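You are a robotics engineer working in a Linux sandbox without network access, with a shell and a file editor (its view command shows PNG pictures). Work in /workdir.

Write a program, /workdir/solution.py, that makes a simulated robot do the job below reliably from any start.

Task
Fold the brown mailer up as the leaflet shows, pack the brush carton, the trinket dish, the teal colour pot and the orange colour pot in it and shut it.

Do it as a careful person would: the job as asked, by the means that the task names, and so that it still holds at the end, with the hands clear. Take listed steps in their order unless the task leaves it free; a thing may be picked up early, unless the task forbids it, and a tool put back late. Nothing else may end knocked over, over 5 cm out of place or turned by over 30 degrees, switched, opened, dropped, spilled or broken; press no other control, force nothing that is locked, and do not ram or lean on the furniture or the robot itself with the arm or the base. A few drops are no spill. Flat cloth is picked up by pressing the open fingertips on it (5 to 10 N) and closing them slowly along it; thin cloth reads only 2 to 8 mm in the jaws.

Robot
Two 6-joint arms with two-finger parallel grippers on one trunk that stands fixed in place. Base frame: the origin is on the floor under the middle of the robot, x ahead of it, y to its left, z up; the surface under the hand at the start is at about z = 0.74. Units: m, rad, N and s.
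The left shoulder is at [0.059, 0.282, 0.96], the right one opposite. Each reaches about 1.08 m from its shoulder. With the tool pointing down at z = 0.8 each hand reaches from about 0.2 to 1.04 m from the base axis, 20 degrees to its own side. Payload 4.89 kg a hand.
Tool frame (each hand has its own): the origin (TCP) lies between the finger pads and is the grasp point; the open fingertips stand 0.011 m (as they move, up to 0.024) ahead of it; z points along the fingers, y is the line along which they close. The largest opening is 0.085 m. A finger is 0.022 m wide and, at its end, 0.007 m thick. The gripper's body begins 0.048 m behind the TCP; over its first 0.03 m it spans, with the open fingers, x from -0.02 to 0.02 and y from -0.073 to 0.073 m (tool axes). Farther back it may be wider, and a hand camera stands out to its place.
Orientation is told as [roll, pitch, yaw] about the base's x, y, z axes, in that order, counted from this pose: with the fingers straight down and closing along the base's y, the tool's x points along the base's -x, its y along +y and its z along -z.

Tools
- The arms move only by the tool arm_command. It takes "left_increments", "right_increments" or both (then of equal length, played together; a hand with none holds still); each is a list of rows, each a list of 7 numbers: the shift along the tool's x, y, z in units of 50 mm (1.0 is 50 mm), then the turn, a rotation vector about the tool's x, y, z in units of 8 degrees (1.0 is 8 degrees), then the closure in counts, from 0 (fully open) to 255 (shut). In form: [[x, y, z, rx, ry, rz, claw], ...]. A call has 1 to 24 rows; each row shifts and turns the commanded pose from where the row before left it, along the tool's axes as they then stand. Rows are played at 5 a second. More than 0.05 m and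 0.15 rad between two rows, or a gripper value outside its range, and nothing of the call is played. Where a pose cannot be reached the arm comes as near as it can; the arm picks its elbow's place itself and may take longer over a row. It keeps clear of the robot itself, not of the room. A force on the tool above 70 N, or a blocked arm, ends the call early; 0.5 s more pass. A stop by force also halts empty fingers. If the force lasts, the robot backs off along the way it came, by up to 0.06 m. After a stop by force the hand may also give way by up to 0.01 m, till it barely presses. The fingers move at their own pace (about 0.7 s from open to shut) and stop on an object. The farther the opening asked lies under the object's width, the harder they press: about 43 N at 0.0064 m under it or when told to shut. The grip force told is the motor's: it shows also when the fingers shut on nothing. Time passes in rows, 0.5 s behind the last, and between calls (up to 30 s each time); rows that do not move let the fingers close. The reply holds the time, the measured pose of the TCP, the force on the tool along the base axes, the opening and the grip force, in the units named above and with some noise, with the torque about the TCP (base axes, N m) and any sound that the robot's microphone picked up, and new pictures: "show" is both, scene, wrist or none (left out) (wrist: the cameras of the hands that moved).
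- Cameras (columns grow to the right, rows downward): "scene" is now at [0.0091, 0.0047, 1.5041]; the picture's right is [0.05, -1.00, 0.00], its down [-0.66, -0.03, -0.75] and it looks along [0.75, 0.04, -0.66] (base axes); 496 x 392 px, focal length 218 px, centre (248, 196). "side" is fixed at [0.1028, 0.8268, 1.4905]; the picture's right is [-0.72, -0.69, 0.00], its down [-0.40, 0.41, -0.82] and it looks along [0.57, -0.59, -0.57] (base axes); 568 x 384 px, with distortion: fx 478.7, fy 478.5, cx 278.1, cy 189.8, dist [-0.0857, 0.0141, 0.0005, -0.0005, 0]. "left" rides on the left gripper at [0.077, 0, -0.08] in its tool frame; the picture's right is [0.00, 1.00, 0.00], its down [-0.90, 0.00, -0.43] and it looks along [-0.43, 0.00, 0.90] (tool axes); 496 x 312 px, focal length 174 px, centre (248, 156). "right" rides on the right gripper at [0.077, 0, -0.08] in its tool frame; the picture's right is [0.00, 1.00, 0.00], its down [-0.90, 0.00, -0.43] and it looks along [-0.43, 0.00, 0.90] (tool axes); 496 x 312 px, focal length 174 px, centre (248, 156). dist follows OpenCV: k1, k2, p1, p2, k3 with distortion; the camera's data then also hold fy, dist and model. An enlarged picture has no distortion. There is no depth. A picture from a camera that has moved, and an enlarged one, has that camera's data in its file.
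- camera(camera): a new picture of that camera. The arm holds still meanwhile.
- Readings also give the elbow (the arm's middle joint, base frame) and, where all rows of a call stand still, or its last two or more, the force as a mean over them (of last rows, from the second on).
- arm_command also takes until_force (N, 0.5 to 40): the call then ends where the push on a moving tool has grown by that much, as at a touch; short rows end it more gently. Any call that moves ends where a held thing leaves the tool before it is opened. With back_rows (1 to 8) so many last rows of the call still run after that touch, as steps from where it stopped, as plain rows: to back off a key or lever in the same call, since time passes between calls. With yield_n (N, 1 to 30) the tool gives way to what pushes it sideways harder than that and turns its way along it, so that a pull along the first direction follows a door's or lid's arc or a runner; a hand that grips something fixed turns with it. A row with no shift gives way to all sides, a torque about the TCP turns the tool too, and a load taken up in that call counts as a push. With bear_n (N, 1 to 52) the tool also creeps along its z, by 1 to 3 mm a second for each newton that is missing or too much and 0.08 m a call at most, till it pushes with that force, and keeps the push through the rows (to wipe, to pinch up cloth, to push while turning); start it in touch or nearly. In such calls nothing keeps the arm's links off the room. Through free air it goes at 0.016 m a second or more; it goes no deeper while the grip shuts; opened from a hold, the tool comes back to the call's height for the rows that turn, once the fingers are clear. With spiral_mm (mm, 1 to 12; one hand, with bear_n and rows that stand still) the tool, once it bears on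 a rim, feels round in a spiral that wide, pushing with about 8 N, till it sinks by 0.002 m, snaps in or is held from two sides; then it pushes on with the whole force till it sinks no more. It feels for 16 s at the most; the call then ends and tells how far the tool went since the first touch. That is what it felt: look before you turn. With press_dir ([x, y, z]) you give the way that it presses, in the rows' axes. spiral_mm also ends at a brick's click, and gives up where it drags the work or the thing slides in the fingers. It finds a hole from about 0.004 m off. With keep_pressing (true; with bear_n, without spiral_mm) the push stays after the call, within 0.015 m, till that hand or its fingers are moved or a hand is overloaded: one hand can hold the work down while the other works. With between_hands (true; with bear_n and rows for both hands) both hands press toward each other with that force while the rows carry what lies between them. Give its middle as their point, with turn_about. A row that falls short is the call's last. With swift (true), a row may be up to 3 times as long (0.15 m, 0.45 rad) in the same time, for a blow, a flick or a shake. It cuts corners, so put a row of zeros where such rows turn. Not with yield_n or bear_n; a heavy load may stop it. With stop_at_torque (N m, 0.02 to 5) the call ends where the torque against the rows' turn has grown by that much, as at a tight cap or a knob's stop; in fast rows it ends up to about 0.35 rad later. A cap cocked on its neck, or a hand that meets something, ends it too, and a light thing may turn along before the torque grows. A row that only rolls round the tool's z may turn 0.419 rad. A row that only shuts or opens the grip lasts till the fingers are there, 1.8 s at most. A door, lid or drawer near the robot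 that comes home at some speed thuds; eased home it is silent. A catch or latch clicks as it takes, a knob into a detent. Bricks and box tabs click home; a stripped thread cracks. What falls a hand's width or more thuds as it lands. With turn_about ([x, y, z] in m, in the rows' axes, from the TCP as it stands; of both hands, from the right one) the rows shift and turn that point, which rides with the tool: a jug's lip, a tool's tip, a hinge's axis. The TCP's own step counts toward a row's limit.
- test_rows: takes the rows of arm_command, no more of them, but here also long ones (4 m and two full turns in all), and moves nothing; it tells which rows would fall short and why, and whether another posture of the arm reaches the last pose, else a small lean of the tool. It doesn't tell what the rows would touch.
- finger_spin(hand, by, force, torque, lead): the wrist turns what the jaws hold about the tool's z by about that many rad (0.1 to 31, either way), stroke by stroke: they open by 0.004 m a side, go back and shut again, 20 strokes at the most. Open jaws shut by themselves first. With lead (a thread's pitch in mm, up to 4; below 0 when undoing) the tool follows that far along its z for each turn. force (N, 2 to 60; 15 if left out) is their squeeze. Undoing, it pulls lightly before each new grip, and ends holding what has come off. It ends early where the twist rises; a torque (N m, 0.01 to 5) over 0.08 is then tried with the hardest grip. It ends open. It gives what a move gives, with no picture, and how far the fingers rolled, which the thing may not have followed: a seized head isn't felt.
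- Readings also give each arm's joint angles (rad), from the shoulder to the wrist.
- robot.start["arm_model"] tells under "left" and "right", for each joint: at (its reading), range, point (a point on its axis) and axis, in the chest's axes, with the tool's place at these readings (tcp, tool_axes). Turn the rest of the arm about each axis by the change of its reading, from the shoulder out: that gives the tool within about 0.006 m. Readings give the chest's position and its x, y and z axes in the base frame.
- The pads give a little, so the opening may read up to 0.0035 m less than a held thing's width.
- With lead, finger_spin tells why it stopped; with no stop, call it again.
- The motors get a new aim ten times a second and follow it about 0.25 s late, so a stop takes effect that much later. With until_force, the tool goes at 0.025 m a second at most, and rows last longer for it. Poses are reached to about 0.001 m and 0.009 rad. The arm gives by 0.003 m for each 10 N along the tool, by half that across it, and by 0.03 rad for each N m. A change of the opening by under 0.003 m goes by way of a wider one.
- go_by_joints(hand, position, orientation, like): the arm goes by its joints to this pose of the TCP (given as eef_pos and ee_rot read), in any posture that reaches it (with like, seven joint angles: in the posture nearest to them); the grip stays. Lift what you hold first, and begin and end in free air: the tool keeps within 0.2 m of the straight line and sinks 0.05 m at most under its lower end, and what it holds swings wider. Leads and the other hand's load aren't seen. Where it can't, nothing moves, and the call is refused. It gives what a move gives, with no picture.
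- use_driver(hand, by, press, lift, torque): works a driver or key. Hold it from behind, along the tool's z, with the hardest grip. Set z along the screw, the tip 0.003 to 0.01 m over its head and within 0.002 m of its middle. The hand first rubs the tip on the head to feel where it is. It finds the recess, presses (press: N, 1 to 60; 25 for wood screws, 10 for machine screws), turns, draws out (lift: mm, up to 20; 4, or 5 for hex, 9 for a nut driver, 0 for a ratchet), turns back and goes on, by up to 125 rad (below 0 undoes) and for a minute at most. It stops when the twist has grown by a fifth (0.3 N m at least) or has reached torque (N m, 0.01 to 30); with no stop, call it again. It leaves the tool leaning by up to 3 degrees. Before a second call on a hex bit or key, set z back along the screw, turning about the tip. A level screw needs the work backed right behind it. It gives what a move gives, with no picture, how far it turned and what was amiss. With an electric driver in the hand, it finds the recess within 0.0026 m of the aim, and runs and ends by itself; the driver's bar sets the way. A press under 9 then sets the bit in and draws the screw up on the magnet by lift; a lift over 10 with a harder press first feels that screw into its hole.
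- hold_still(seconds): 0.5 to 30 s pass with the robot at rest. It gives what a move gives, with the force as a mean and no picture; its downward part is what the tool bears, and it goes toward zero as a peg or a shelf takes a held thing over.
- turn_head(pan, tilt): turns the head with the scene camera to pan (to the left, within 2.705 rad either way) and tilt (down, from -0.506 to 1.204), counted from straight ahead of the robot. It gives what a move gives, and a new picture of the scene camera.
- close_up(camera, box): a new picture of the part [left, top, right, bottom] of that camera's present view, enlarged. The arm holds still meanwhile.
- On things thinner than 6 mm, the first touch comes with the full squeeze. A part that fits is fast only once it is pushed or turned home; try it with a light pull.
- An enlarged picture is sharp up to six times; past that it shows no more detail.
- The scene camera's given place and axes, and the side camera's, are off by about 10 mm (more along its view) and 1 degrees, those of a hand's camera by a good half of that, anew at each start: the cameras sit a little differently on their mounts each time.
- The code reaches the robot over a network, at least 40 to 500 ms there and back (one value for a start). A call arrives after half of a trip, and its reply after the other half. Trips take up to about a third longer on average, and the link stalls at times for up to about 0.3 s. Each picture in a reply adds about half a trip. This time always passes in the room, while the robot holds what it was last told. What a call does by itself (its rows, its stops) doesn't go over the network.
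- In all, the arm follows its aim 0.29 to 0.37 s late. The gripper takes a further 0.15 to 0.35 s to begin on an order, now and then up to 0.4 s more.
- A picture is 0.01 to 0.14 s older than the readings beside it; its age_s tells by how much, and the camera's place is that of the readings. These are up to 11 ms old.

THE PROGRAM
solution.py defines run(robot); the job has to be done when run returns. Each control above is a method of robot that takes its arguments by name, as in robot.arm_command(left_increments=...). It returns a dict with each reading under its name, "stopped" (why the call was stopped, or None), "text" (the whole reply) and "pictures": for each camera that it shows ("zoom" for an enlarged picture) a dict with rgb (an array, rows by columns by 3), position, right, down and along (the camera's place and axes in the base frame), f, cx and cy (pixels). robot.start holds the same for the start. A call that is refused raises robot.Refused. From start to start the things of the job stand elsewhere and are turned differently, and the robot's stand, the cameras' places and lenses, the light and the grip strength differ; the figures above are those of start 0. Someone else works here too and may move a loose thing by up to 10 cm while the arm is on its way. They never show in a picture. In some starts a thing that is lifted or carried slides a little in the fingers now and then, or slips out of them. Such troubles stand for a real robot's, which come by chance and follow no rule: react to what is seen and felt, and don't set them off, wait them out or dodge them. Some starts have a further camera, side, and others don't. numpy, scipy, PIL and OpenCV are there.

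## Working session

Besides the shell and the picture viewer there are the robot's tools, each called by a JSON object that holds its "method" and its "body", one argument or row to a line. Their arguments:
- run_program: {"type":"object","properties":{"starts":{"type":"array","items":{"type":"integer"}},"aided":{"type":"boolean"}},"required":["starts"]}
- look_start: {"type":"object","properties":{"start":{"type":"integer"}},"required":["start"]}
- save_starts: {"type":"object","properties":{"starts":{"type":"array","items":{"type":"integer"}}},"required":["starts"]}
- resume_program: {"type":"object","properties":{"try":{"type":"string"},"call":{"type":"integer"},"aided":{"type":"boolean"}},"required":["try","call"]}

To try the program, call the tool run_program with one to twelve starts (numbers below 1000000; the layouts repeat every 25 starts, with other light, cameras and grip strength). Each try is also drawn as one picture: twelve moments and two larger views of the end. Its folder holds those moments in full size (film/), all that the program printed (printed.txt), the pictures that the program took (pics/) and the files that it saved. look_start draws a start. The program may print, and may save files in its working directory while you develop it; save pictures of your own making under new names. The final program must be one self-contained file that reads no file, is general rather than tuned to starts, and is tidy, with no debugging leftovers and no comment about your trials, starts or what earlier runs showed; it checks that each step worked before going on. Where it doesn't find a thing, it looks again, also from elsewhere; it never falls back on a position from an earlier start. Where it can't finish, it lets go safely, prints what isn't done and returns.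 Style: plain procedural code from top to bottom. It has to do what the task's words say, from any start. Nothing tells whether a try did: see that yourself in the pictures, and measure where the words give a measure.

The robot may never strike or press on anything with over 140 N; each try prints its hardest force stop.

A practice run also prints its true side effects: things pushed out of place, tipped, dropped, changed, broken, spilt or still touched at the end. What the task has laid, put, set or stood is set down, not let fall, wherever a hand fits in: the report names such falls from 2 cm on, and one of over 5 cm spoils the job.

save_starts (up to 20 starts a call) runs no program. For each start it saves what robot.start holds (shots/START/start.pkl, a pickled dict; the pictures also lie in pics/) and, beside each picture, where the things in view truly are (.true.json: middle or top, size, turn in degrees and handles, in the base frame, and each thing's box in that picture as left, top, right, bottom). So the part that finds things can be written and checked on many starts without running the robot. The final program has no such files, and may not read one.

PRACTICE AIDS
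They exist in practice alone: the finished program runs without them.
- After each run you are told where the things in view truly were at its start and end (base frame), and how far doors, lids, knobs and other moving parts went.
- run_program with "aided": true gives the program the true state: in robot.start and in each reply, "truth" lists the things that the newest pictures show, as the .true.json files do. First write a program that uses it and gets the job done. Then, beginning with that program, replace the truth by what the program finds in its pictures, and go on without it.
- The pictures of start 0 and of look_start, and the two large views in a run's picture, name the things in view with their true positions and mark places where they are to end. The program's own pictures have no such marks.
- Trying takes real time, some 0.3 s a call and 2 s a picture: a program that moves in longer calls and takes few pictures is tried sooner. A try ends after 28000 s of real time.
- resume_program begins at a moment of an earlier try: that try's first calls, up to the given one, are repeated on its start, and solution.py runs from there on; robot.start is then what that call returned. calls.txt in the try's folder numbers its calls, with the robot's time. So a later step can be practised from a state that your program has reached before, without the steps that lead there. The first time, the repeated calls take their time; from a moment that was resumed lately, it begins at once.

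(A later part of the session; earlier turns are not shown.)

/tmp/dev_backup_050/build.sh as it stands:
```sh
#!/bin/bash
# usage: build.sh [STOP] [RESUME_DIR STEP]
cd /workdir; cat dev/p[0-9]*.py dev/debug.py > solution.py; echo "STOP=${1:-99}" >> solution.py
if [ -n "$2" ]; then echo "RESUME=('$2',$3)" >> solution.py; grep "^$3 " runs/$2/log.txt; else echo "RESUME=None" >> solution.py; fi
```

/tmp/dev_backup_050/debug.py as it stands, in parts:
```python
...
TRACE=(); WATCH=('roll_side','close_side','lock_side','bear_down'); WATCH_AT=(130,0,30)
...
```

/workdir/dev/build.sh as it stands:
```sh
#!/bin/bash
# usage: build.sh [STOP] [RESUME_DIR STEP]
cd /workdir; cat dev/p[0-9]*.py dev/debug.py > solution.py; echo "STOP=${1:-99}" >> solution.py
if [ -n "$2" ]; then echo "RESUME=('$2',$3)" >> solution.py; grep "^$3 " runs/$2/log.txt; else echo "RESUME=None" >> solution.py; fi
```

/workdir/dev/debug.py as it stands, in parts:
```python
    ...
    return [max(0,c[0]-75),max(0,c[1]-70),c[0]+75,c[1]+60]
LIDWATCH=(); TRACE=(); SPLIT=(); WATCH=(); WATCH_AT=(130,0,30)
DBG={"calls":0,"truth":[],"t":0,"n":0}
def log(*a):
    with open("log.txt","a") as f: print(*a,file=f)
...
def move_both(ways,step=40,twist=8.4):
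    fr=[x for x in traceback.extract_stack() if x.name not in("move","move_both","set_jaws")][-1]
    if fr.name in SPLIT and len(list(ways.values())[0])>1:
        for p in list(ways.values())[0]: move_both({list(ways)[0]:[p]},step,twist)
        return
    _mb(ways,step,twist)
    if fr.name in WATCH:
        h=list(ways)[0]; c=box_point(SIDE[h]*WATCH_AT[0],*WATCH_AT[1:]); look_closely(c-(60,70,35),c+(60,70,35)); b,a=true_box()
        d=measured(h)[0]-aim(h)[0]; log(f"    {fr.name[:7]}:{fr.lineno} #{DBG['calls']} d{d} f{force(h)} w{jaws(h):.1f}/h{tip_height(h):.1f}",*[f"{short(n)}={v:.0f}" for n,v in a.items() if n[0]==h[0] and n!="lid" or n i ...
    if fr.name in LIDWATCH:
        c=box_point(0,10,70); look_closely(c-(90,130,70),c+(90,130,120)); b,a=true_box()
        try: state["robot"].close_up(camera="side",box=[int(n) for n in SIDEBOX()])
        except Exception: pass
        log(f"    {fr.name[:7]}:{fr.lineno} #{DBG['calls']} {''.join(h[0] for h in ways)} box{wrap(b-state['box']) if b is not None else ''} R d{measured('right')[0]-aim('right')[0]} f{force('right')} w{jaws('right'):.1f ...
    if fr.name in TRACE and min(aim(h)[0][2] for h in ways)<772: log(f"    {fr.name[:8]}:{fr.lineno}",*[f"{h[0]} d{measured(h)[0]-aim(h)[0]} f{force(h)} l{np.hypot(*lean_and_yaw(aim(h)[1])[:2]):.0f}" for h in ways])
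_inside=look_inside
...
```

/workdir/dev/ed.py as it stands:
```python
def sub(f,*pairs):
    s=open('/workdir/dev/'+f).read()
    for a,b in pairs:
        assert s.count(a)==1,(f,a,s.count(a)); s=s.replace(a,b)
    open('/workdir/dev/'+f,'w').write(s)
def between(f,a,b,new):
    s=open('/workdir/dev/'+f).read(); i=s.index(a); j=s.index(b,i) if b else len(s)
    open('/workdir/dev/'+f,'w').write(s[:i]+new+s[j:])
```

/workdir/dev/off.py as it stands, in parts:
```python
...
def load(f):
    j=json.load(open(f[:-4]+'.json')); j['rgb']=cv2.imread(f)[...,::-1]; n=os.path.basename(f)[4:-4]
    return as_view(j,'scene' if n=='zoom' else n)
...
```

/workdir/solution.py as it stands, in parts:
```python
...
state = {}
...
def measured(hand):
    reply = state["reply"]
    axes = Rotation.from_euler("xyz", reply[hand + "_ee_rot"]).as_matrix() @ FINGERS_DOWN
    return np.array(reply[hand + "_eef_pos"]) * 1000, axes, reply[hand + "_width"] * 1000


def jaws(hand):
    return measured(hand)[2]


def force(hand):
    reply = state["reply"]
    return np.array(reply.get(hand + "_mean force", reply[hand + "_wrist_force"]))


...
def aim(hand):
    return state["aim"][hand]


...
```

```bash
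cd /workdir; cat runs/080_start119/log.txt | cut -c1-230
```

```text
17 shut_lid #494 t0
  o51 #498 shut_lid s0.90 [662.   -0.   -0.1] e[ 1.  -0.  -0.1] lid=2
  o52 #502 approach s0.81 [662.1   0.2  -0.1] e[ 1.1  0.1 -0.1]
    pin_sid:1369 #505 l box[-1.1 -0.1  0.1] R d[ 0.2 -0.   0.1] f[-0.7  1.   0.4] w0.0/0 L f[1.3 0.  0.6] lw=94 fw=86 lid=2 bw=85 tf=56
    pin_sid:1370 #508 l box[-1.1 -0.1  0.1] R d[-0.2 -0.1  0.3] f[ 0.8  0.1 -0.1] w0.0/0 L f[-3.1  0.2 13.7] lw=94 fw=86 lid=2 bw=85 tf=56
    shut_li:1534 #513 r box[-0.9 -0.2 -0.2] R d[-0.4 -0.8  1.3] f[-0.4 -0.3 -0.4] w75.5/75 L f[-5.4  0.9 24.4] tf=56 lw=94 lid=2 fw=86 rw=96
    shut_li:1535 #516 r box[-0.9 -0.2 -0.2] R d[ 0.2 -0.3  0.1] f[-0.4 -0.1  0.3] w75.5/75 L f[-4.   0.4 24.5] tf=56 lid=2 lw=94 rw=96 fw=86
    shut_li:1536 #519 r box[-0.1 -0.1  0.1] R d[-0.5  0.4 -0.2] f[1.5 0.4 1.2] w72.9/72 L f[-3.2  1.9 24.6] tf=56 lw=94 lid=48 rw=96 fw=86
    shut_li:1537 #522 r box[-0.1 -0.1  0.1] R d[ 0.3 -0.1 -0. ] f[0.3 0.2 1.1] w49.8/50 L f[-3.6  0.3 23.2] lw=94 tf=55 lid=47 rw=96 fw=86
    shut_li:1539 #525 r box[-0.1 -0.1  0.1] R d[-0.6  0.6  0. ] f[-1.2  0.4  1.4] w48.4/48 L f[-3.9  0.7 23.5] tf=81 lw=94 lid=50 rw=96 fw=86
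    shut_li:1539 #528 r box[-0.1 -0.1  0.1] R d[-0.7  0.2 -0.3] f[-2.2  0.6  1.9] w49.9/49 L f[-2.9  0.6 23.6] lw=94 tf=99 lid=53 rw=96 fw=86
    shut_li:1539 #531 r box[-0.1 -0.1  0.1] R d[-0.3  0.2  0.2] f[-1.9 -0.5  1.6] w46.4/46 L f[-2.1  0.5 23.3] tf=104 lw=94 lid=59 fw=86 rw=96
    shut_li:1539 #534 r box[-0.1 -0.1  0.1] R d[-0.1  0.3  0.8] f[-1.1  0.1  1. ] w45.2/44 L f[-2.   0.2 23.8] tf=105 lw=94 lid=64 fw=86 rw=96
   !! #535 shut_lid:1539 stopped in row 1 (right hand): the held thing left the tool; the commanded pose is now the measured one
    shut_li:1539 #538 r box[ 1.9 -0.1  0.1] R d[-0.3 -0.1 -0.1] f[-2.2 -0.4  0.8] w42.3/42 L f[-1.5  1.2 25.7] tf=103 lw=94 lid=68 fw=86 rw=96
    shut_li:1539 #541 r box[ 1.9 -0.1  0.1] R d[ 0.  -0.1 -0.5] f[-1.   0.1  0.8] w41.7/39 L f[-0.6  0.  25.6] tf=100 lw=94 lid=74 fw=86 rw=96
   !! #542 shut_lid:1539 stopped in row 1 (right hand): the held thing left the tool; the commanded pose is now the measured one
    shut_li:1539 #545 r box[ 4.  -0.2  0.9] R d[ 0.2 -0.2 -0. ] f[0.2 0.9 2. ] w35.4/35 L f[-1.4  2.9 26.3] tf=101 lw=94 lid=78 fw=86 rw=96
    shut_li:1540 #548 r box[ 4.  -0.5  0.8] R d[ 0.6  0.5 -0.3] f[-0.4 -0.2  0.4] w70.8/70 L f[-0.9  3.7 25.9] tf=97 lw=94 lid=78 fw=86 rw=96
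    shut_li:1541 #551 r box[ 3.9 -0.6  0.7] R d[ 0.7  0.5 -0.7] f[-0.9  0.2  0.5] w75.7/75 L f[-0.4  3.9 25.2] lw=94 lid=78 tf=98 fw=86 bw=91
    shut_li:1542 #554 l box[ 3.9 -0.6  0.7] R d[ 1.2  0.6 -1.1] f[-0.7 -0.1 -0.6] w75.7/75 L f[ 0.4 -0.6  0.1] lw=94 lid=78 tf=98 fw=86 bw=91
  o53 #558 shut_lid s0.91 [667.   -0.5   0.6] e[ 1.  -0.2 -0.1] bw=92 lid=77
18 press_lid #558 t779
  o54 #562 approach s0.89 [666.8  -0.7   0.6] e[ 0.8 -0.4 -0.1] (tf 98)
  o55 #569 press_lid s0.89 [667.2  -0.5   0.6] e[ 1.2 -0.2 -0.1] lid=83
19 step_aside #569 t796
end 799.0
```

View /workdir/runs/080_start119/film.png

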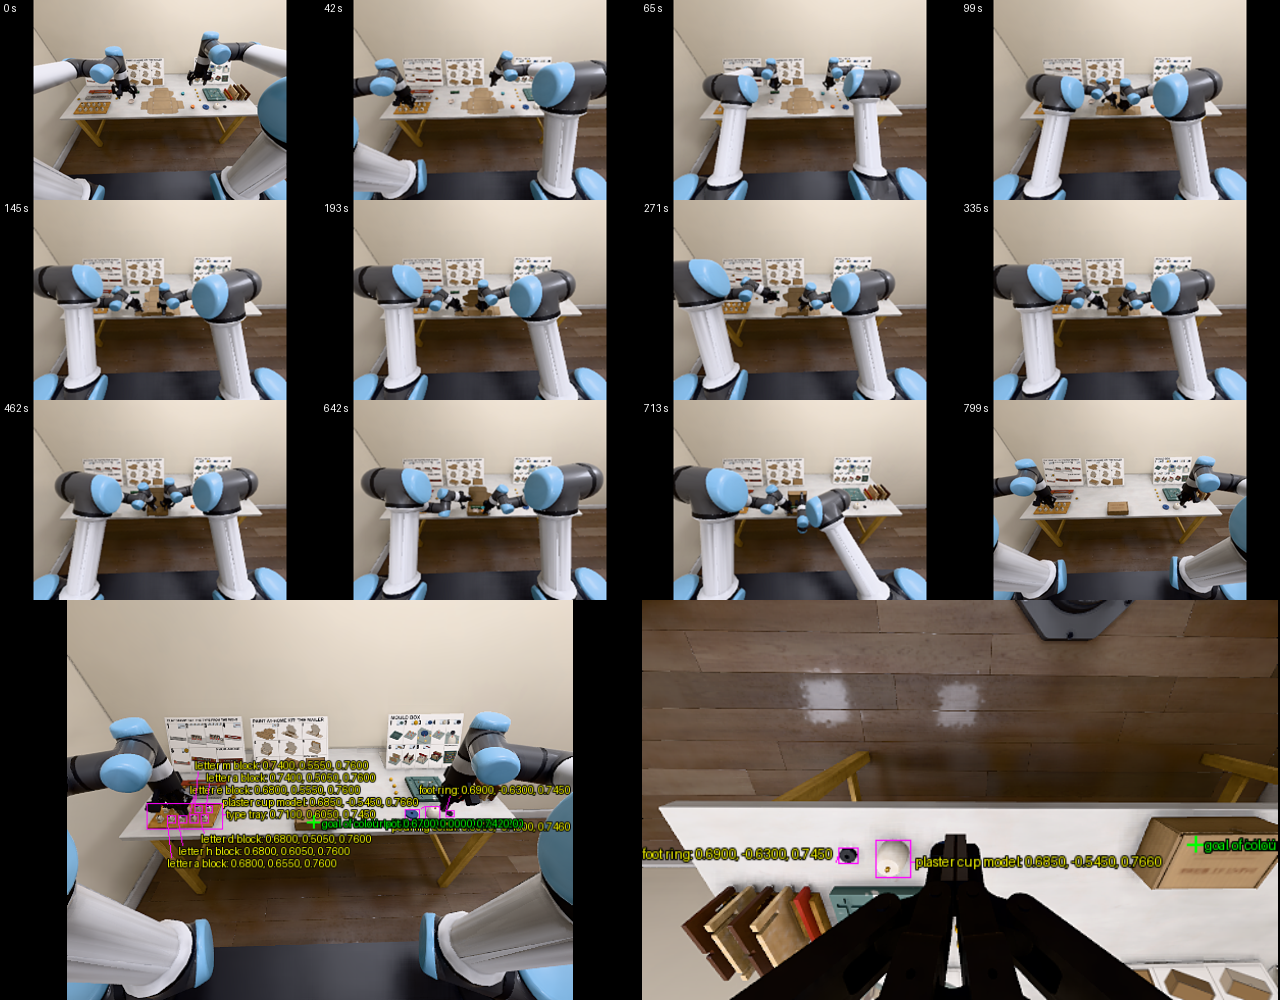

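```bash
cd /workdir; ls runs/080_start119/pics | tr '\n' ' '; cat dev/mont.py; cat dev/lt.sh
```

```text
542_right.json 542_right.png 544_zoom.json 544_zoom.png 545_left.json 545_left.png 546_right.json 546_right.png 548_zoom.json 548_zoom.png 549_left.json 549_left.png 550_right.json 550_right.png 552_zoom.json 552_zoom.png 553_zoom.json 553_zoom.png 555_zoom.json 555_zoom.png 556_zoom.json 556_zoom.png 560_zoom.json 560_zoom.png 561_zoom.json 561_zoom.png 563_zoom.json 563_zoom.png 564_zoom.json 564_zoom.png 566_zoom.json 566_zoom.png 567_zoom.json 567_zoom.png 570_zoom.json 570_zoom.png 571_zoom.json 571_zoom.png 573_zoom.json 573_zoom.png 574_zoom.json 574_zoom.png 576_zoom.json 576_zoom.png 577_zoom.json 577_zoom.png 579_zoom.json 579_zoom.png 580_zoom.json 580_zoom.png 582_zoom.json 582_zoom.png 583_zoom.json 583_zoom.png 586_zoom.json 586_zoom.png 587_zoom.json 587_zoom.png 589_zoom.json 589_zoom.png 590_zoom.json 590_zoom.png 593_zoom.json 593_zoom.png 594_zoom.json 594_zoom.png 596_zoom.json 596_zoom.png 597_zoom.json 597_zoom.png 599_zoom.json 599_zoom.png 600_zoom.json 600_zoom.png 602_zoom.json 602_zoom.png 603_zoom.json 603_zoom.png 605_zoom.json 605_zoom.png 606_left.json 606_left.png 607_right.json 607_right.png 609_zoom.json 609_zoom.png 610_left.json 610_left.png 611_right.json 611_right.png 617_zoom.json 617_zoom.png 618_left.json 618_left.png 619_right.json 619_right.png import sys,glob,cv2,numpy as np,os
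# usage: mont.py run cols scale pattern...
run=sorted(glob.glob(f'/workdir/runs/{sys.argv[1]}*'))[-1] if sys.argv[1]!='last' else sorted(glob.glob('/workdir/runs/*'))[-1]
cols=int(sys.argv[2]); sc=float(sys.argv[3]); fs=[]
for p in sys.argv[4:]: fs+=sorted(glob.glob(f'{run}/pics/{p}*.png') or glob.glob(f'{run}/{p}*.png'))
ims=[]
for f in fs:
    im=cv2.imread(f); im=cv2.resize(im,None,fx=sc,fy=sc,interpolation=cv2.INTER_AREA if sc<1 else cv2.INTER_CUBIC)
    cv2.putText(im,os.path.basename(f)[:-4],(3,14),0,0.5,(0,0,255),1); ims.append(im)
H=max(i.shape[0] for i in ims); W=max(i.shape[1] for i in ims)
ims=[cv2.copyMakeBorder(i,0,H-i.shape[0],0,W-i.shape[1],0) for i in ims]
while len(ims)%cols: ims.append(ims[0]*0)
cv2.imwrite('/workdir/view/m.png',np.vstack([np.hstack(ims[i:i+cols]) for i in range(0,len(ims),cols)]))
print(run,len(fs))
grep -v "MM" /workdir/runs/$1/log.txt | sed -e 's/  */ /g' -e 's/ [lr]w=9.//g' -e 's/ [fb]w=8.//g' | cut -c1-150
```

```bash
cd /workdir; python dev/mont.py 080_start119 4 0.62 567 571 574 577 580 583 587 590 594 597 603 617
```

```text
/workdir/runs/080_start119 12
```

View /workdir/view/m.png

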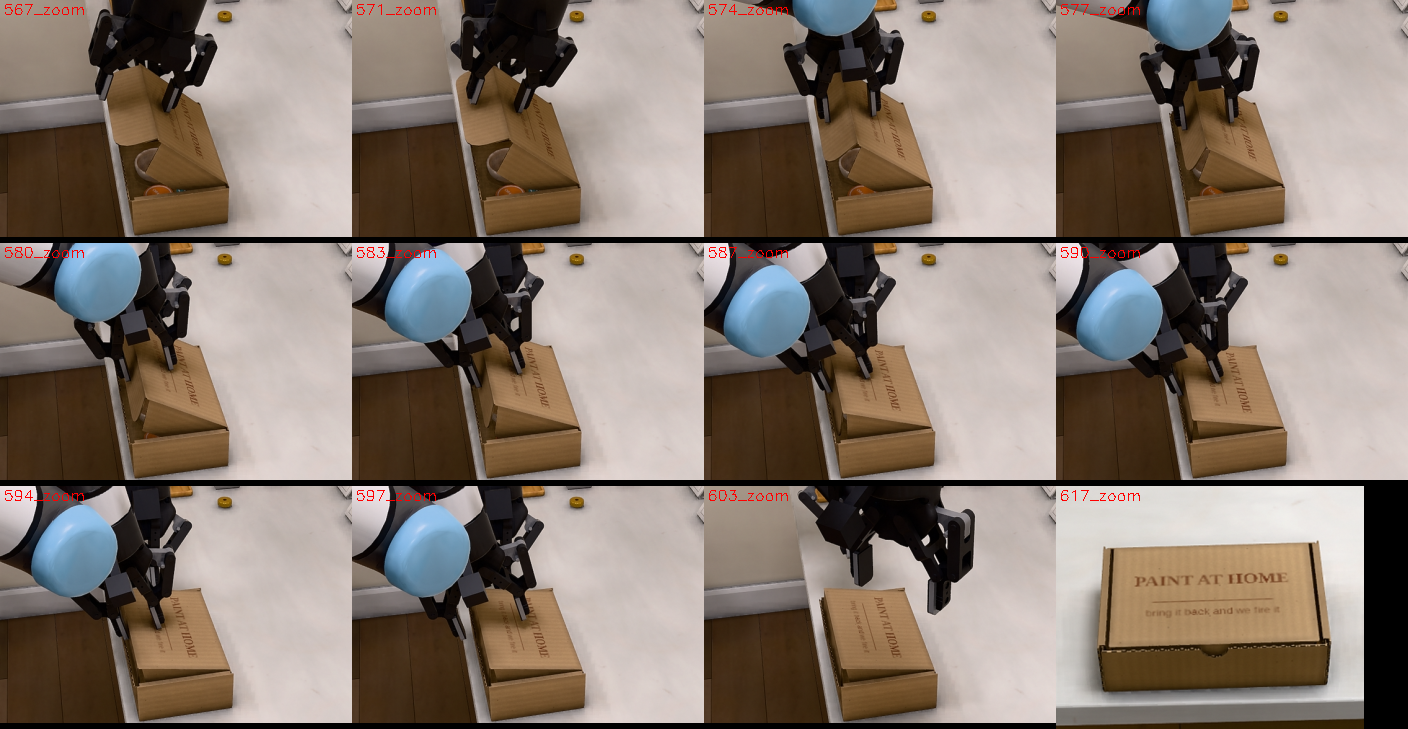

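```bash
cd /workdir; python - <<'E'
import sys; sys.path.insert(0,'dev')
from ed import *
sub('debug.py',("LIDWATCH=(); TRACE=()","LIDLOG=(); LIDWATCH=(); TRACE=()"),
("    if fr.name in TRACE and","    if fr.name in LIDLOG: log(f\"    {fr.name[:7]}:{fr.lineno} #{DBG['calls']} t{DBG['t']:.1f} R d{measured('right')[0]-aim('right')[0]} f{force('right')} w{jaws('right'):.1f}/{aim('right')[2]:.0f} g{state['reply']['right_gripper_force']:.0f} L f{force('left')} d{measured('left')[0]-aim('left')[0]}\")\n    if fr.name in TRACE and"))
E
sh dev/build.sh 18 079_start119 17 2>/dev/null; echo "LIDLOG=('shut_lid',); MAXFAIL=1" >> solution.py
```

```text
(no output)
```

{"method": "resume_program", "body": {
  "try": "079_start119",
  "call": 491,
  "aided": true
}}

```text
start 119: the program ran to its end; ended at 770 s after 30 calls; force stops 0; side effects: none; picture: runs/081_start119/film.png
truly, at the start (base frame, m): brown mailer middle [0.732, -0.045, 0.741], turned -90.0 degrees; brush carton middle [0.922, 0.244, 0.749], turned -87.0 degrees; brown mailer inside top [0.736, -0.045, 0.742], turned -90.0 degrees; trinket dish middle [0.779, 0.26, 0.75], turned 127.0 degrees; colour pot middle [0.883, -0.267, 0.75], turned 8.0 degrees; colour pot middle [0.692, -0.326, 0.75], turned -62.0 degrees; brown mailer left front ear middle [0.65, 0.068, 0.741], turned to -0.0 degrees (shut 90.0, open 0.0); brown mailer right front ear middle [0.651, -0.158, 0.741], turned to -0.0 degrees (shut 90.0, open 0.0); brown mailer left inner wall middle [0.731, 0.131, 0.741], turned to 0.0 degrees (shut 90.0, open 0.0); brown mailer right inner wall middle [0.733, -0.221, 0.741], turned to 0.0 degrees (shut 90.0, open 0.0); brown mailer left wall top middle [0.731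, 0.102, 0.741], turned to 0.0 degrees (shut 90.0, open 0.0); brown mailer right wall top middle [0.733, -0.192, 0.741], turned to 0.0 degrees (shut 90.0, open 0.0); brown mailer right outer wall middle [0.733, -0.163, 0.741], turned to -0.0 degrees (shut 90.0, open 0.0); brown mailer left outer wall middle [0.732, 0.073, 0.741], turned to -0.0 degrees (shut 90.0, open 0.0); pouring collar middle [0.69, -0.45, 0.746], turned -90.0 degrees; brown mailer front wall middle [0.649, -0.045, 0.741], turned to 0.0 degrees (shut 90.0, open 0.0)
truly, at the end (base frame, m): brown mailer middle [0.659, -0.001, 0.741], turned -92.0 degrees; brush carton middle [0.694, 0.017, 0.751], turned -92.0 degrees; trinket dish middle [0.647, 0.018, 0.752], turned 125.0 degrees; colour pot middle [0.637, -0.049, 0.752], turned -65.0 degrees; brown mailer right wall top middle [0.656, -0.09, 0.795], turned to 87.2 degrees (shut 90.0, open 0.0); brown mailer left wall top middle [0.661, 0.088, 0.795], turned to 87.6 degrees (shut 90.0, open 0.0); brown mailer right lid wing middle [0.651, -0.081, 0.79], turned to 95.9 degrees (shut 90.0, open 0.0); brown mailer left lid wing middle [0.656, 0.08, 0.79], turned to 94.1 degrees (shut 90.0, open 0.0); brown mailer right outer wall middle [0.656, -0.092, 0.768], turned to 89.5 degrees (shut 90.0, open 0.0); brown mailer left front ear middle [0.628, 0.089, 0.768], turned to 89.5 degrees (shut 90.0, open 0.0); brown mailer left outer wall middle [0.661, 0.09, 0.768], turned to 89.5 degrees (shut 90.0, open 0.0); brown mailer right front ear middle [0.623, -0.088, 0.768], turned to 89.5 degrees (shut 90.0, open 0.0); brown mailer right inner wall middle [0.657, -0.087, 0.769], turned to 92.1 degrees (shut 90.0, open 0.0); brown mailer left inner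 wall middle [0.661, 0.085, 0.769], turned to 91.7 degrees (shut 90.0, open 0.0); brown mailer lid middle [0.661, -0.001, 0.809], turned to 73.8 degrees (shut 90.0, open 0.0); brown mailer tuck flap middle [0.605, 0.001, 0.799], turned to 98.8 degrees (shut 90.0, open 0.0)
truly, parts that move: brown mailer left front ear turns from 90 (shut) to 0 (open) degrees: -0 at the start, -0 to 90 on the way, 89.5 at the end; brown mailer right front ear turns from 90 (shut) to 0 (open) degrees: -0 at the start, -0 to 89.5 on the way, 89.5 at the end; brown mailer left inner wall turns from 90 (shut) to 0 (open) degrees: 0 at the start, 0 to 91.7 on the way, 91.7 at the end; brown mailer right inner wall turns from 90 (shut) to 0 (open) degrees: 0 at the start, 0 to 92.1 on the way, 92.1 at the end; brown mailer left wall top turns from 90 (shut) to 0 (open) degrees: 0 at the start, 0 to 87.6 on the way, 87.6 at the end; brown mailer right wall top turns from 90 (shut) to 0 (open) degrees: 0 at the start, 0 to 87.2 on the way, 87.2 at the end; brown mailer right outer wall turns from 90 (shut) to 0 (open) degrees: -0 at the start, -0 to 89.5 on the way, 89.5 at the end; brown mailer left outer wall turns from 90 (shut) to 0 (open) degrees: -0 at the start, -0 to 90.4 on the way, 89.5 at the end
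```

```bash
cd /workdir; cat runs/081_start119/log.txt | sed -e 's/  */ /g' | cut -c1-170
```

```text
17 shut_lid #494 t0
 o51 #498 shut_lid s0.90 [662. -0. -0.2] e[ 1. -0. -0.2] lid=2
 o52 #502 approach s0.89 [661.8 -0.2 -0.1] e[ 0.8 -0.3 -0.1]
 shut_li:1534 #506 t741.8 R d[-1. 0. 0.4] f[0.2 0.6 0.1] w75.4/75 g0 L f[-5.3 -0.1 21.1] d[ 0.7 0.1 10.4]
 shut_li:1535 #507 t743.3 R d[-1.1 0.1 -0.5] f[-0.2 0.4 -0.7] w75.4/75 g0 L f[-5.7 0.6 22.5] d[ 0.9 0.1 10.2]
 shut_li:1536 #508 t746.2 R d[-0.4 0.2 -0.1] f[1.6 0.2 1.2] w73.0/72 g0 L f[-3.9 -0.3 21.5] d[ 1.2 0.2 10.2]
 shut_li:1537 #509 t747.7 R d[0.1 0.1 1. ] f[ 0.8 -0.1 0.2] w49.6/50 g0 L f[-3.2 -0.7 21.3] d[ 1.3 0.3 10.2]
 shut_li:1539 #510 t749.6 R d[-0.4 0.3 0.2] f[ 0.5 -0.9 1.3] w48.7/48 g1 L f[-3. 0.9 22.1] d[ 1.4 0.3 10.1]
 shut_li:1539 #511 t751.3 R d[-1. 0.3 0.3] f[-0.8 -0.3 1.2] w50.1/49 g1 L f[-2.4 0.3 21.3] d[ 1.7 0.1 10.2]
 shut_li:1539 #512 t753.0 R d[-1. 0.4 -0.2] f[-1.5 0.2 1.3] w46.2/46 g0 L f[-2.7 0.2 20.7] d[ 1.8 0.2 10.2]
 shut_li:1539 #513 t754.9 R d[-0.2 0.2 0.3] f[-2.4 0.3 2.1] w44.7/44 g1 L f[-1.3 0.6 21.3] d[ 1.9 0.2 10.2]
 shut_li:1539 #514 t755.9 R d[ 0.8 -0.1 0. ] f[ 2.1 -0.7 0.5] w43.1/42 g4 L f[-2.7 -0.2 21.1] d[ 1.9 0.2 10.2]
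 !! #515 shut_lid:1539 stopped in row 1 (right hand): the held thing left the tool; the commanded pose is now the measured one
 shut_li:1539 #516 t758.3 R d[-0.4 0.1 0.2] f[1.7 0.3 0.6] w39.0/39 g4 L f[-3.7 1. 21.1] d[1.6 0.1 9.8]
 shut_li:1539 #517 t759.8 R d[0.3 0.4 1.4] f[ 0.2 -0.6 4.9] w37.6/35 g8 L f[-0.4 -0.4 21. ] d[ 1.6 -0.1 9.9]
 shut_li:1540 #518 t762.3 R d[0.3 0.1 1.6] f[-0.4 0. 0.7] w70.3/70 g0 L f[-0.1 -0.1 20.9] d[ 1.6 -0.1 9.9]
 shut_li:1541 #519 t765.1 R d[ 0.7 -0. -1.7] f[ 0.1 0.6 -1. ] w74.8/75 g0 L f[-0.6 0.2 20.2] d[ 1.6 -0.2 9.8]
 shut_li:1542 #520 t766.4 R d[ 0.7 0.3 -1.7] f[ 0.2 -0.4 -0.1] w74.8/75 g0 L f[ 1.2 -0.7 -1.1] d[0.1 0. 0.1]
 o53 #524 shut_lid s0.87 [660.1 -1. -1.7] e[ 1.4 0. -0. ] bw=92 lid=73
18 press_lid #524 t770
end 769.5
```

```bash
cd /workdir; cat > solution.py <<'E'
import numpy as np, json
def run(robot):
    s=robot.start
    print(s["text"][:900])
    p=json.load(open("/workdir/runs/079_start119/pics/000_side.json"))
    l=(np.array([.665,0,.81])-np.array(p["position"]))@np.stack([p["right"],p["down"],p["along"]],axis=1); c=np.array([p["cx"],p["cy"]])+p["f"]*l[:2]/l[2]
    r=robot.close_up(camera="side",box=[int(n) for n in [max(0,c[0]-55),max(0,c[1]-50),c[0]+55,c[1]+50]])
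    T=r.get("truth") or []
    r=robot.camera(camera="left"); T+=r.get("truth") or []
    r=robot.camera(camera="right"); T+=r.get("truth") or []
    r=robot.close_up(camera="scene",box=[200,150,300,250]); T+=r.get("truth") or []
    for n,t in {t["name"]:t for t in T if "mailer" in t["name"]}.items(): print(n[12:],t.get("now"),t.get("centre") if n=="brown mailer" else "",t.get("yaw") if n=="brown mailer" else "")
E
```

```text
(no output)
```

{"method": "resume_program", "body": {
  "try": "079_start119",
  "call": 512,
  "aided": true
}}

```text
start 119: the program ran to its end; ended at 758 s after 4 calls; force stops 0; side effects: kit box flap is still touched; kit box left side is still touched; kit box left roll is still touched; picture: runs/082_start119/film.png
truly, at the start (base frame, m): brown mailer middle [0.732, -0.045, 0.741], turned -90.0 degrees; brush carton middle [0.922, 0.244, 0.749], turned -87.0 degrees; brown mailer inside top [0.736, -0.045, 0.742], turned -90.0 degrees; trinket dish middle [0.779, 0.26, 0.75], turned 127.0 degrees; colour pot middle [0.883, -0.267, 0.75], turned 8.0 degrees; colour pot middle [0.692, -0.326, 0.75], turned -62.0 degrees; brown mailer left front ear middle [0.65, 0.068, 0.741], turned to -0.0 degrees (shut 90.0, open 0.0); brown mailer right front ear middle [0.651, -0.158, 0.741], turned to -0.0 degrees (shut 90.0, open 0.0); brown mailer left inner wall middle [0.731, 0.131, 0.741], turned to 0.0 degrees (shut 90.0, open 0.0); brown mailer right inner wall middle [0.733, -0.221, 0.741], turned to 0.0 degrees (shut 90.0, open 0.0); brown mailer left wall top middle [0.731, 0.102, 0.741], turned to 0.0 degrees (shut 90.0, open 0.0); brown mailer right wall top middle [0.733, -0.192, 0.741], turned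 to 0.0 degrees (shut 90.0, open 0.0); brown mailer right outer wall middle [0.733, -0.163, 0.741], turned to -0.0 degrees (shut 90.0, open 0.0); brown mailer left outer wall middle [0.732, 0.073, 0.741], turned to -0.0 degrees (shut 90.0, open 0.0); pouring collar middle [0.69, -0.45, 0.746], turned -90.0 degrees; brown mailer front wall middle [0.649, -0.045, 0.741], turned to 0.0 degrees (shut 90.0, open 0.0)
truly, at the end (base frame, m): brown mailer middle [0.668, 0.0, 0.741], turned -89.0 degrees; brush carton middle [0.702, 0.019, 0.751], turned -89.0 degrees; trinket dish middle [0.655, 0.019, 0.752], turned 127.0 degrees; colour pot middle [0.648, -0.049, 0.752], turned -63.0 degrees; brown mailer tuck flap middle [0.614, -0.001, 0.815], turned to 88.5 degrees (shut 90.0, open 0.0); brown mailer left wall top middle [0.667, 0.088, 0.795], turned to 87.5 degrees (shut 90.0, open 0.0); brown mailer left lid wing middle [0.664, 0.081, 0.798], turned to 94.1 degrees (shut 90.0, open 0.0); brown mailer left outer wall middle [0.667, 0.091, 0.768], turned to 90.5 degrees (shut 90.0, open 0.0); brown mailer lid middle [0.675, 0.0, 0.816], turned to 68.9 degrees (shut 90.0, open 0.0); brown mailer left inner wall middle [0.667, 0.085, 0.769], turned to 91.7 degrees (shut 90.0, open 0.0); brown mailer left front ear middle [0.634, 0.088, 0.768], turned to 90.8 degrees (shut 90.0, open 0.0); brown mailer front wall middle [0.61, -0.001, 0.768], turned to 86.0 degrees (shut 90.0, open 0.0); brown mailer right lid wing middle [0.666, -0.08, 0.798], turned to 95.9 degrees (shut 90.0, open 0.0); brown mailer right wall top middle [0.669, -0.089, 0.795], turned to 87.2 degrees (shut 90.0, open 0.0); brown mailer right front ear middle [0.636, -0.089, 0.768], turned to 89.5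 degrees (shut 90.0, open 0.0); brown mailer right inner wall middle [0.669, -0.086, 0.769], turned to 92.1 degrees (shut 90.0, open 0.0)
truly, parts that move: brown mailer left front ear turns from 90 (shut) to 0 (open) degrees: -0 at the start, -0 to 90.9 on the way, 90.8 at the end; brown mailer right front ear turns from 90 (shut) to 0 (open) degrees: -0 at the start, -0 to 89.5 on the way, 89.5 at the end; brown mailer left inner wall turns from 90 (shut) to 0 (open) degrees: 0 at the start, 0 to 91.7 on the way, 91.7 at the end; brown mailer right inner wall turns from 90 (shut) to 0 (open) degrees: 0 at the start, 0 to 92.1 on the way, 92.1 at the end; brown mailer left wall top turns from 90 (shut) to 0 (open) degrees: 0 at the start, 0 to 87.5 on the way, 87.5 at the end; brown mailer right wall top turns from 90 (shut) to 0 (open) degrees: 0 at the start, 0 to 87.2 on the way, 87.2 at the end; brown mailer right outer wall turns from 90 (shut) to 0 (open) degrees: -0 at the start, -0 to 89.5 on the way, 89.5 at the end; brown mailer left outer wall turns from 90 (shut) to 0 (open) degrees: -0 at the start, -0 to 90.5 on the way, 90.5 at the end
time_s: 757.8
left_eef_pos: [0.6533, 0.1062, 0.8147]
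left_ee_rot: [0.009, -0.361, -1.578]
left_wrist_force: [-3.6, 4.7, 26.3]
left_moment: [-0.4, 0.05, -0.07]
left_width: 0.0
left_gripper_force: 22.0
left_joint angles: [0.155, 0.604, 0.0, 1.745, 2.416, 1.215, -1.41]
left_elbow: [0.2979, 0.376, 1.3057]
right_eef_pos: [0.6295, 0.0013, 0.8398]
right_ee_rot: [-0.26, 0.0, 1.564]
right_wrist_force: [-1.5, -0.6, 0.7]
right_moment: [-0.01, 0.04, 0.03]
right_width: 0.0447
right_gripper_force: 0.7
right_joint angles: [0.489, 0.628, 0.0, 1.644, 2.503, 1.693, -1.089]
right_elbow: [0.2751, -0.2972, 1.3028]
right joints allow a turn about the tool's z of: [4.014, -1.92]
chest position: [-0.0007, -0.0001, 0.9599]
chest axes: [[1.0, 0.0, 0.0007], [0.0, 1.0, 0.0], [-0.0007, 0.0, 1.0]]
head pan, tilt: [-0.038, 0.754]
 None [0.668, 0.0, 0.741] -89.0
 inside None  
 tuck flap 88.5  
 left wall top 87.5  
 left lid wing 94.1  
 left outer wall 90.5  
 lid 69.0  
 left inner wall 91.7  
 left front ear 90.8  
 left back ear 91.0  
 front wall 86.0  
 right lid wing 95.9  
 right wall top 87.2
```

```bash
cd /workdir; python dev/mont.py 082_start119 2 1 '*zoom' '*left' '*right'
```

```text
/workdir/runs/082_start119 4
```

View /workdir/view/m.png

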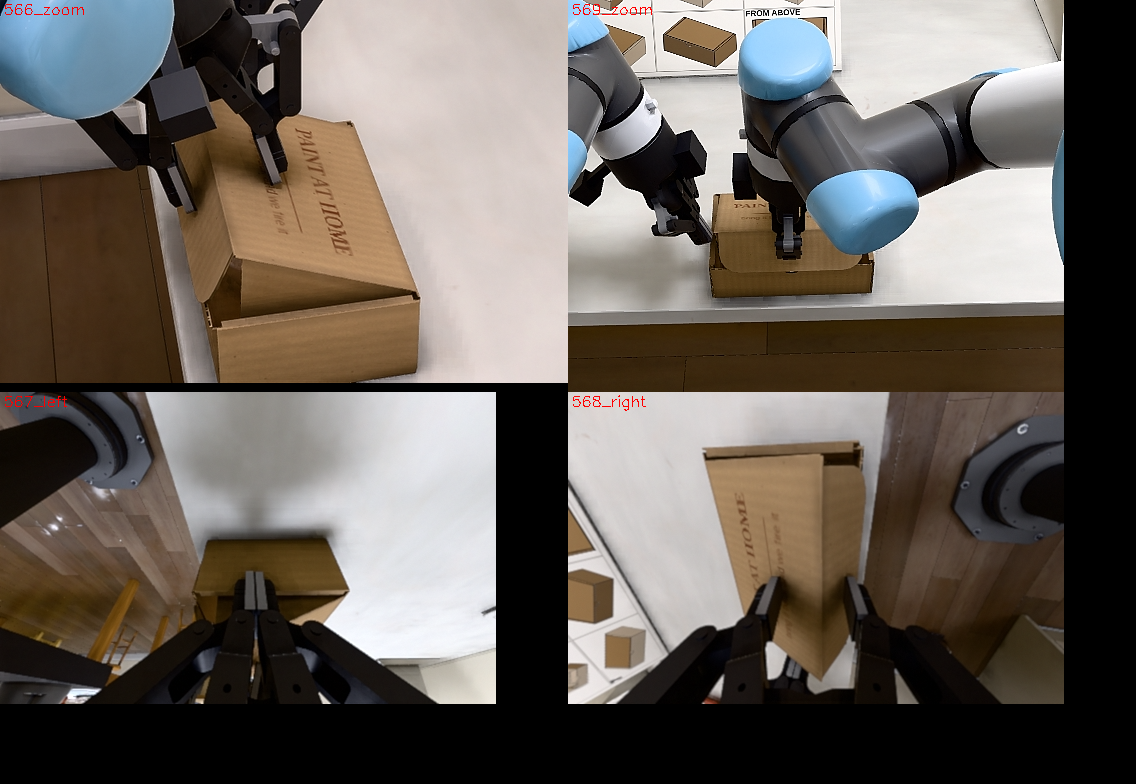

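```bash
cd /workdir; cat > solution.py <<'E'
def run(robot):
    s=robot.start
    print(s["stopped"], [s[k] for k in ("left_wrist_force","right_wrist_force","right_width","right_gripper_force","right_eef_pos")])
    T=robot.camera(camera="left").get("truth") or []
    T+=robot.camera(camera="right").get("truth") or []
    T={t["name"]:t for t in T}
    print(T["brown mailer"]["centre"],[(n,T["brown mailer "+n]["now"]) for n in ("lid","tuck flap","back wall") if "brown mailer "+n in T])
E
```

```text
(no output)
```

{"method": "resume_program", "body": {
  "try": "079_start119",
  "call": 510,
  "aided": true
}}

```text
start 119: the program ran to its end; ended at 754 s after 2 calls; force stops 0; side effects: kit box lid is still touched; kit box flap is still touched; kit box left roll is still touched; picture: runs/083_start119/film.png
truly, at the start (base frame, m): brown mailer middle [0.732, -0.045, 0.741], turned -90.0 degrees; brush carton middle [0.922, 0.244, 0.749], turned -87.0 degrees; brown mailer inside top [0.736, -0.045, 0.742], turned -90.0 degrees; trinket dish middle [0.779, 0.26, 0.75], turned 127.0 degrees; colour pot middle [0.883, -0.267, 0.75], turned 8.0 degrees; colour pot middle [0.692, -0.326, 0.75], turned -62.0 degrees; brown mailer left front ear middle [0.65, 0.068, 0.741], turned to -0.0 degrees (shut 90.0, open 0.0); brown mailer right front ear middle [0.651, -0.158, 0.741], turned to -0.0 degrees (shut 90.0, open 0.0); brown mailer left inner wall middle [0.731, 0.131, 0.741], turned to 0.0 degrees (shut 90.0, open 0.0); brown mailer right inner wall middle [0.733, -0.221, 0.741], turned to 0.0 degrees (shut 90.0, open 0.0); brown mailer left wall top middle [0.731, 0.102, 0.741], turned to 0.0 degrees (shut 90.0, open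 0.0); brown mailer right wall top middle [0.733, -0.192, 0.741], turned to 0.0 degrees (shut 90.0, open 0.0); brown mailer right outer wall middle [0.733, -0.163, 0.741], turned to -0.0 degrees (shut 90.0, open 0.0); brown mailer left outer wall middle [0.732, 0.073, 0.741], turned to -0.0 degrees (shut 90.0, open 0.0); pouring collar middle [0.69, -0.45, 0.746], turned -90.0 degrees; brown mailer front wall middle [0.649, -0.045, 0.741], turned to 0.0 degrees (shut 90.0, open 0.0)
truly, at the end (base frame, m): brown mailer middle [0.668, 0.0, 0.741], turned -89.0 degrees; brush carton middle [0.702, 0.019, 0.751], turned -89.0 degrees; trinket dish middle [0.655, 0.019, 0.752], turned 127.0 degrees; colour pot middle [0.648, -0.049, 0.752], turned -63.0 degrees; brown mailer tuck flap middle [0.618, 0.0, 0.828], turned to 89.5 degrees (shut 90.0, open 0.0); brown mailer left lid wing middle [0.665, 0.081, 0.806], turned to 94.1 degrees (shut 90.0, open 0.0); brown mailer left wall top middle [0.667, 0.088, 0.795], turned to 87.5 degrees (shut 90.0, open 0.0); brown mailer lid middle [0.677, 0.0, 0.822], turned to 62.0 degrees (shut 90.0, open 0.0); brown mailer left outer wall middle [0.667, 0.091, 0.768], turned to 90.4 degrees (shut 90.0, open 0.0); brown mailer left inner wall middle [0.667, 0.086, 0.769], turned to 91.7 degrees (shut 90.0, open 0.0); brown mailer left front ear middle [0.633, 0.088, 0.768], turned to 90.1 degrees (shut 90.0, open 0.0); brown mailer front wall middle [0.61, 0.0, 0.768], turned to 86.0 degrees (shut 90.0, open 0.0); brown mailer right lid wing middle [0.667, -0.08, 0.806], turned to 95.9 degrees (shut 90.0, open 0.0); brown mailer right wall top middle [0.669, -0.089, 0.795], turned to 87.2 degrees (shut 90.0, open 0.0); brown mailer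 right front ear middle [0.635, -0.089, 0.768], turned to 89.5 degrees (shut 90.0, open 0.0); brown mailer back wall middle [0.724, 0.001, 0.768], turned to 88.5 degrees (shut 90.0, open 0.0)
truly, parts that move: brown mailer left front ear turns from 90 (shut) to 0 (open) degrees: -0 at the start, -0 to 90.2 on the way, 90.1 at the end; brown mailer right front ear turns from 90 (shut) to 0 (open) degrees: -0 at the start, -0 to 89.5 on the way, 89.5 at the end; brown mailer left inner wall turns from 90 (shut) to 0 (open) degrees: 0 at the start, 0 to 91.7 on the way, 91.7 at the end; brown mailer right inner wall turns from 90 (shut) to 0 (open) degrees: 0 at the start, 0 to 92.1 on the way, 92.1 at the end; brown mailer left wall top turns from 90 (shut) to 0 (open) degrees: 0 at the start, 0 to 87.5 on the way, 87.5 at the end; brown mailer right wall top turns from 90 (shut) to 0 (open) degrees: 0 at the start, 0 to 87.2 on the way, 87.2 at the end; brown mailer right outer wall turns from 90 (shut) to 0 (open) degrees: -0 at the start, -0 to 89.5 on the way, 89.5 at the end; brown mailer left outer wall turns from 90 (shut) to 0 (open) degrees: -0 at the start, -0 to 90.5 on the way, 90.4 at the end
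stopped in row 2 (right hand): the held thing left the tool; the commanded pose is now the measured one [[-0.9, 2.6, 3.7], [-1.9, -1.5, 1.7], 0.0471, 1.5, [0.6338, 0.0006, 0.8486]]
[0.668, 0.0, 0.741] [('lid', 61.9), ('tuck flap', 89.5)]
```

{"method": "resume_program", "body": {
  "try": "079_start119",
  "call": 511,
  "aided": true
}}

```text
start 119: the program ran to its end; ended at 756 s after 2 calls; force stops 0; side effects: kit box lid is still touched; kit box flap is still touched; kit box left side is still touched; kit box left roll is still touched; picture: runs/084_start119/film.png
truly, at the start (base frame, m): brown mailer middle [0.732, -0.045, 0.741], turned -90.0 degrees; brush carton middle [0.922, 0.244, 0.749], turned -87.0 degrees; brown mailer inside top [0.736, -0.045, 0.742], turned -90.0 degrees; trinket dish middle [0.779, 0.26, 0.75], turned 127.0 degrees; colour pot middle [0.883, -0.267, 0.75], turned 8.0 degrees; colour pot middle [0.692, -0.326, 0.75], turned -62.0 degrees; brown mailer left front ear middle [0.65, 0.068, 0.741], turned to -0.0 degrees (shut 90.0, open 0.0); brown mailer right front ear middle [0.651, -0.158, 0.741], turned to -0.0 degrees (shut 90.0, open 0.0); brown mailer left inner wall middle [0.731, 0.131, 0.741], turned to 0.0 degrees (shut 90.0, open 0.0); brown mailer right inner wall middle [0.733, -0.221, 0.741], turned to 0.0 degrees (shut 90.0, open 0.0); brown mailer left wall top middle [0.731, 0.102, 0.741], turned to 0.0 degrees (shut 90.0, open 0.0); brown mailer right wall top middle [0.733, -0.192, 0.741], turned to 0.0 degrees (shut 90.0, open 0.0); brown mailer right outer wall middle [0.733, -0.163, 0.741], turned to -0.0 degrees (shut 90.0, open 0.0); brown mailer left outer wall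 middle [0.732, 0.073, 0.741], turned to -0.0 degrees (shut 90.0, open 0.0); pouring collar middle [0.69, -0.45, 0.746], turned -90.0 degrees; brown mailer front wall middle [0.649, -0.045, 0.741], turned to 0.0 degrees (shut 90.0, open 0.0)
truly, at the end (base frame, m): brown mailer middle [0.668, 0.0, 0.741], turned -89.0 degrees; trinket dish middle [0.655, 0.019, 0.752], turned 127.0 degrees; colour pot middle [0.648, -0.049, 0.752], turned -63.0 degrees; brown mailer tuck flap middle [0.618, 0.0, 0.828], turned to 89.2 degrees (shut 90.0, open 0.0); brown mailer left lid wing middle [0.665, 0.081, 0.806], turned to 94.1 degrees (shut 90.0, open 0.0); brown mailer left wall top middle [0.667, 0.088, 0.795], turned to 87.5 degrees (shut 90.0, open 0.0); brown mailer lid middle [0.677, 0.0, 0.822], turned to 62.0 degrees (shut 90.0, open 0.0); brown mailer left outer wall middle [0.667, 0.091, 0.768], turned to 90.5 degrees (shut 90.0, open 0.0); brown mailer left front ear middle [0.634, 0.088, 0.768], turned to 90.9 degrees (shut 90.0, open 0.0); brown mailer front wall middle [0.61, 0.0, 0.768], turned to 86.0 degrees (shut 90.0, open 0.0); brown mailer right lid wing middle [0.667, -0.08, 0.806], turned to 95.9 degrees (shut 90.0, open 0.0); brown mailer right wall top middle [0.669, -0.089, 0.795], turned to 87.2 degrees (shut 90.0, open 0.0); brown mailer right front ear middle [0.635, -0.089, 0.768], turned to 89.5 degrees (shut 90.0, open 0.0); brown mailer back wall middle [0.725, 0.001, 0.768], turned to 88.5 degrees (shut 90.0, open 0.0); brown mailer right inner wall middle [0.669, -0.086, 0.769], turned to 92.1 degrees (shut 90.0, open 0.0); brown mailer right outer wall middle [0.669, -0.091, 0.768], turned to 89.5 degrees (shut 90.0, open 0.0)
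truly, parts that move: brown mailer left front ear turns from 90 (shut) to 0 (open) degrees: -0 at the start, -0 to 90.9 on the way, 90.9 at the end; brown mailer right front ear turns from 90 (shut) to 0 (open) degrees: -0 at the start, -0 to 89.5 on the way, 89.5 at the end; brown mailer left inner wall turns from 90 (shut) to 0 (open) degrees: 0 at the start, 0 to 0 on the way, 0 at the end; brown mailer right inner wall turns from 90 (shut) to 0 (open) degrees: 0 at the start, 0 to 92.1 on the way, 92.1 at the end; brown mailer left wall top turns from 90 (shut) to 0 (open) degrees: 0 at the start, 0 to 87.5 on the way, 87.5 at the end; brown mailer right wall top turns from 90 (shut) to 0 (open) degrees: 0 at the start, 0 to 87.2 on the way, 87.2 at the end; brown mailer right outer wall turns from 90 (shut) to 0 (open) degrees: -0 at the start, -0 to 89.5 on the way, 89.5 at the end; brown mailer left outer wall turns from 90 (shut) to 0 (open) degrees: -0 at the start, -0 to 90.5 on the way, 90.5 at the end
None [[-4.2, 5.2, 26.6], [-2.1, -0.3, 1.1], 0.0471, 1.3, [0.6338, 0.0007, 0.8485]]
[0.668, 0.0, 0.741] [('lid', 62.0), ('tuck flap', 89.2), ('back wall', 88.5)]
```

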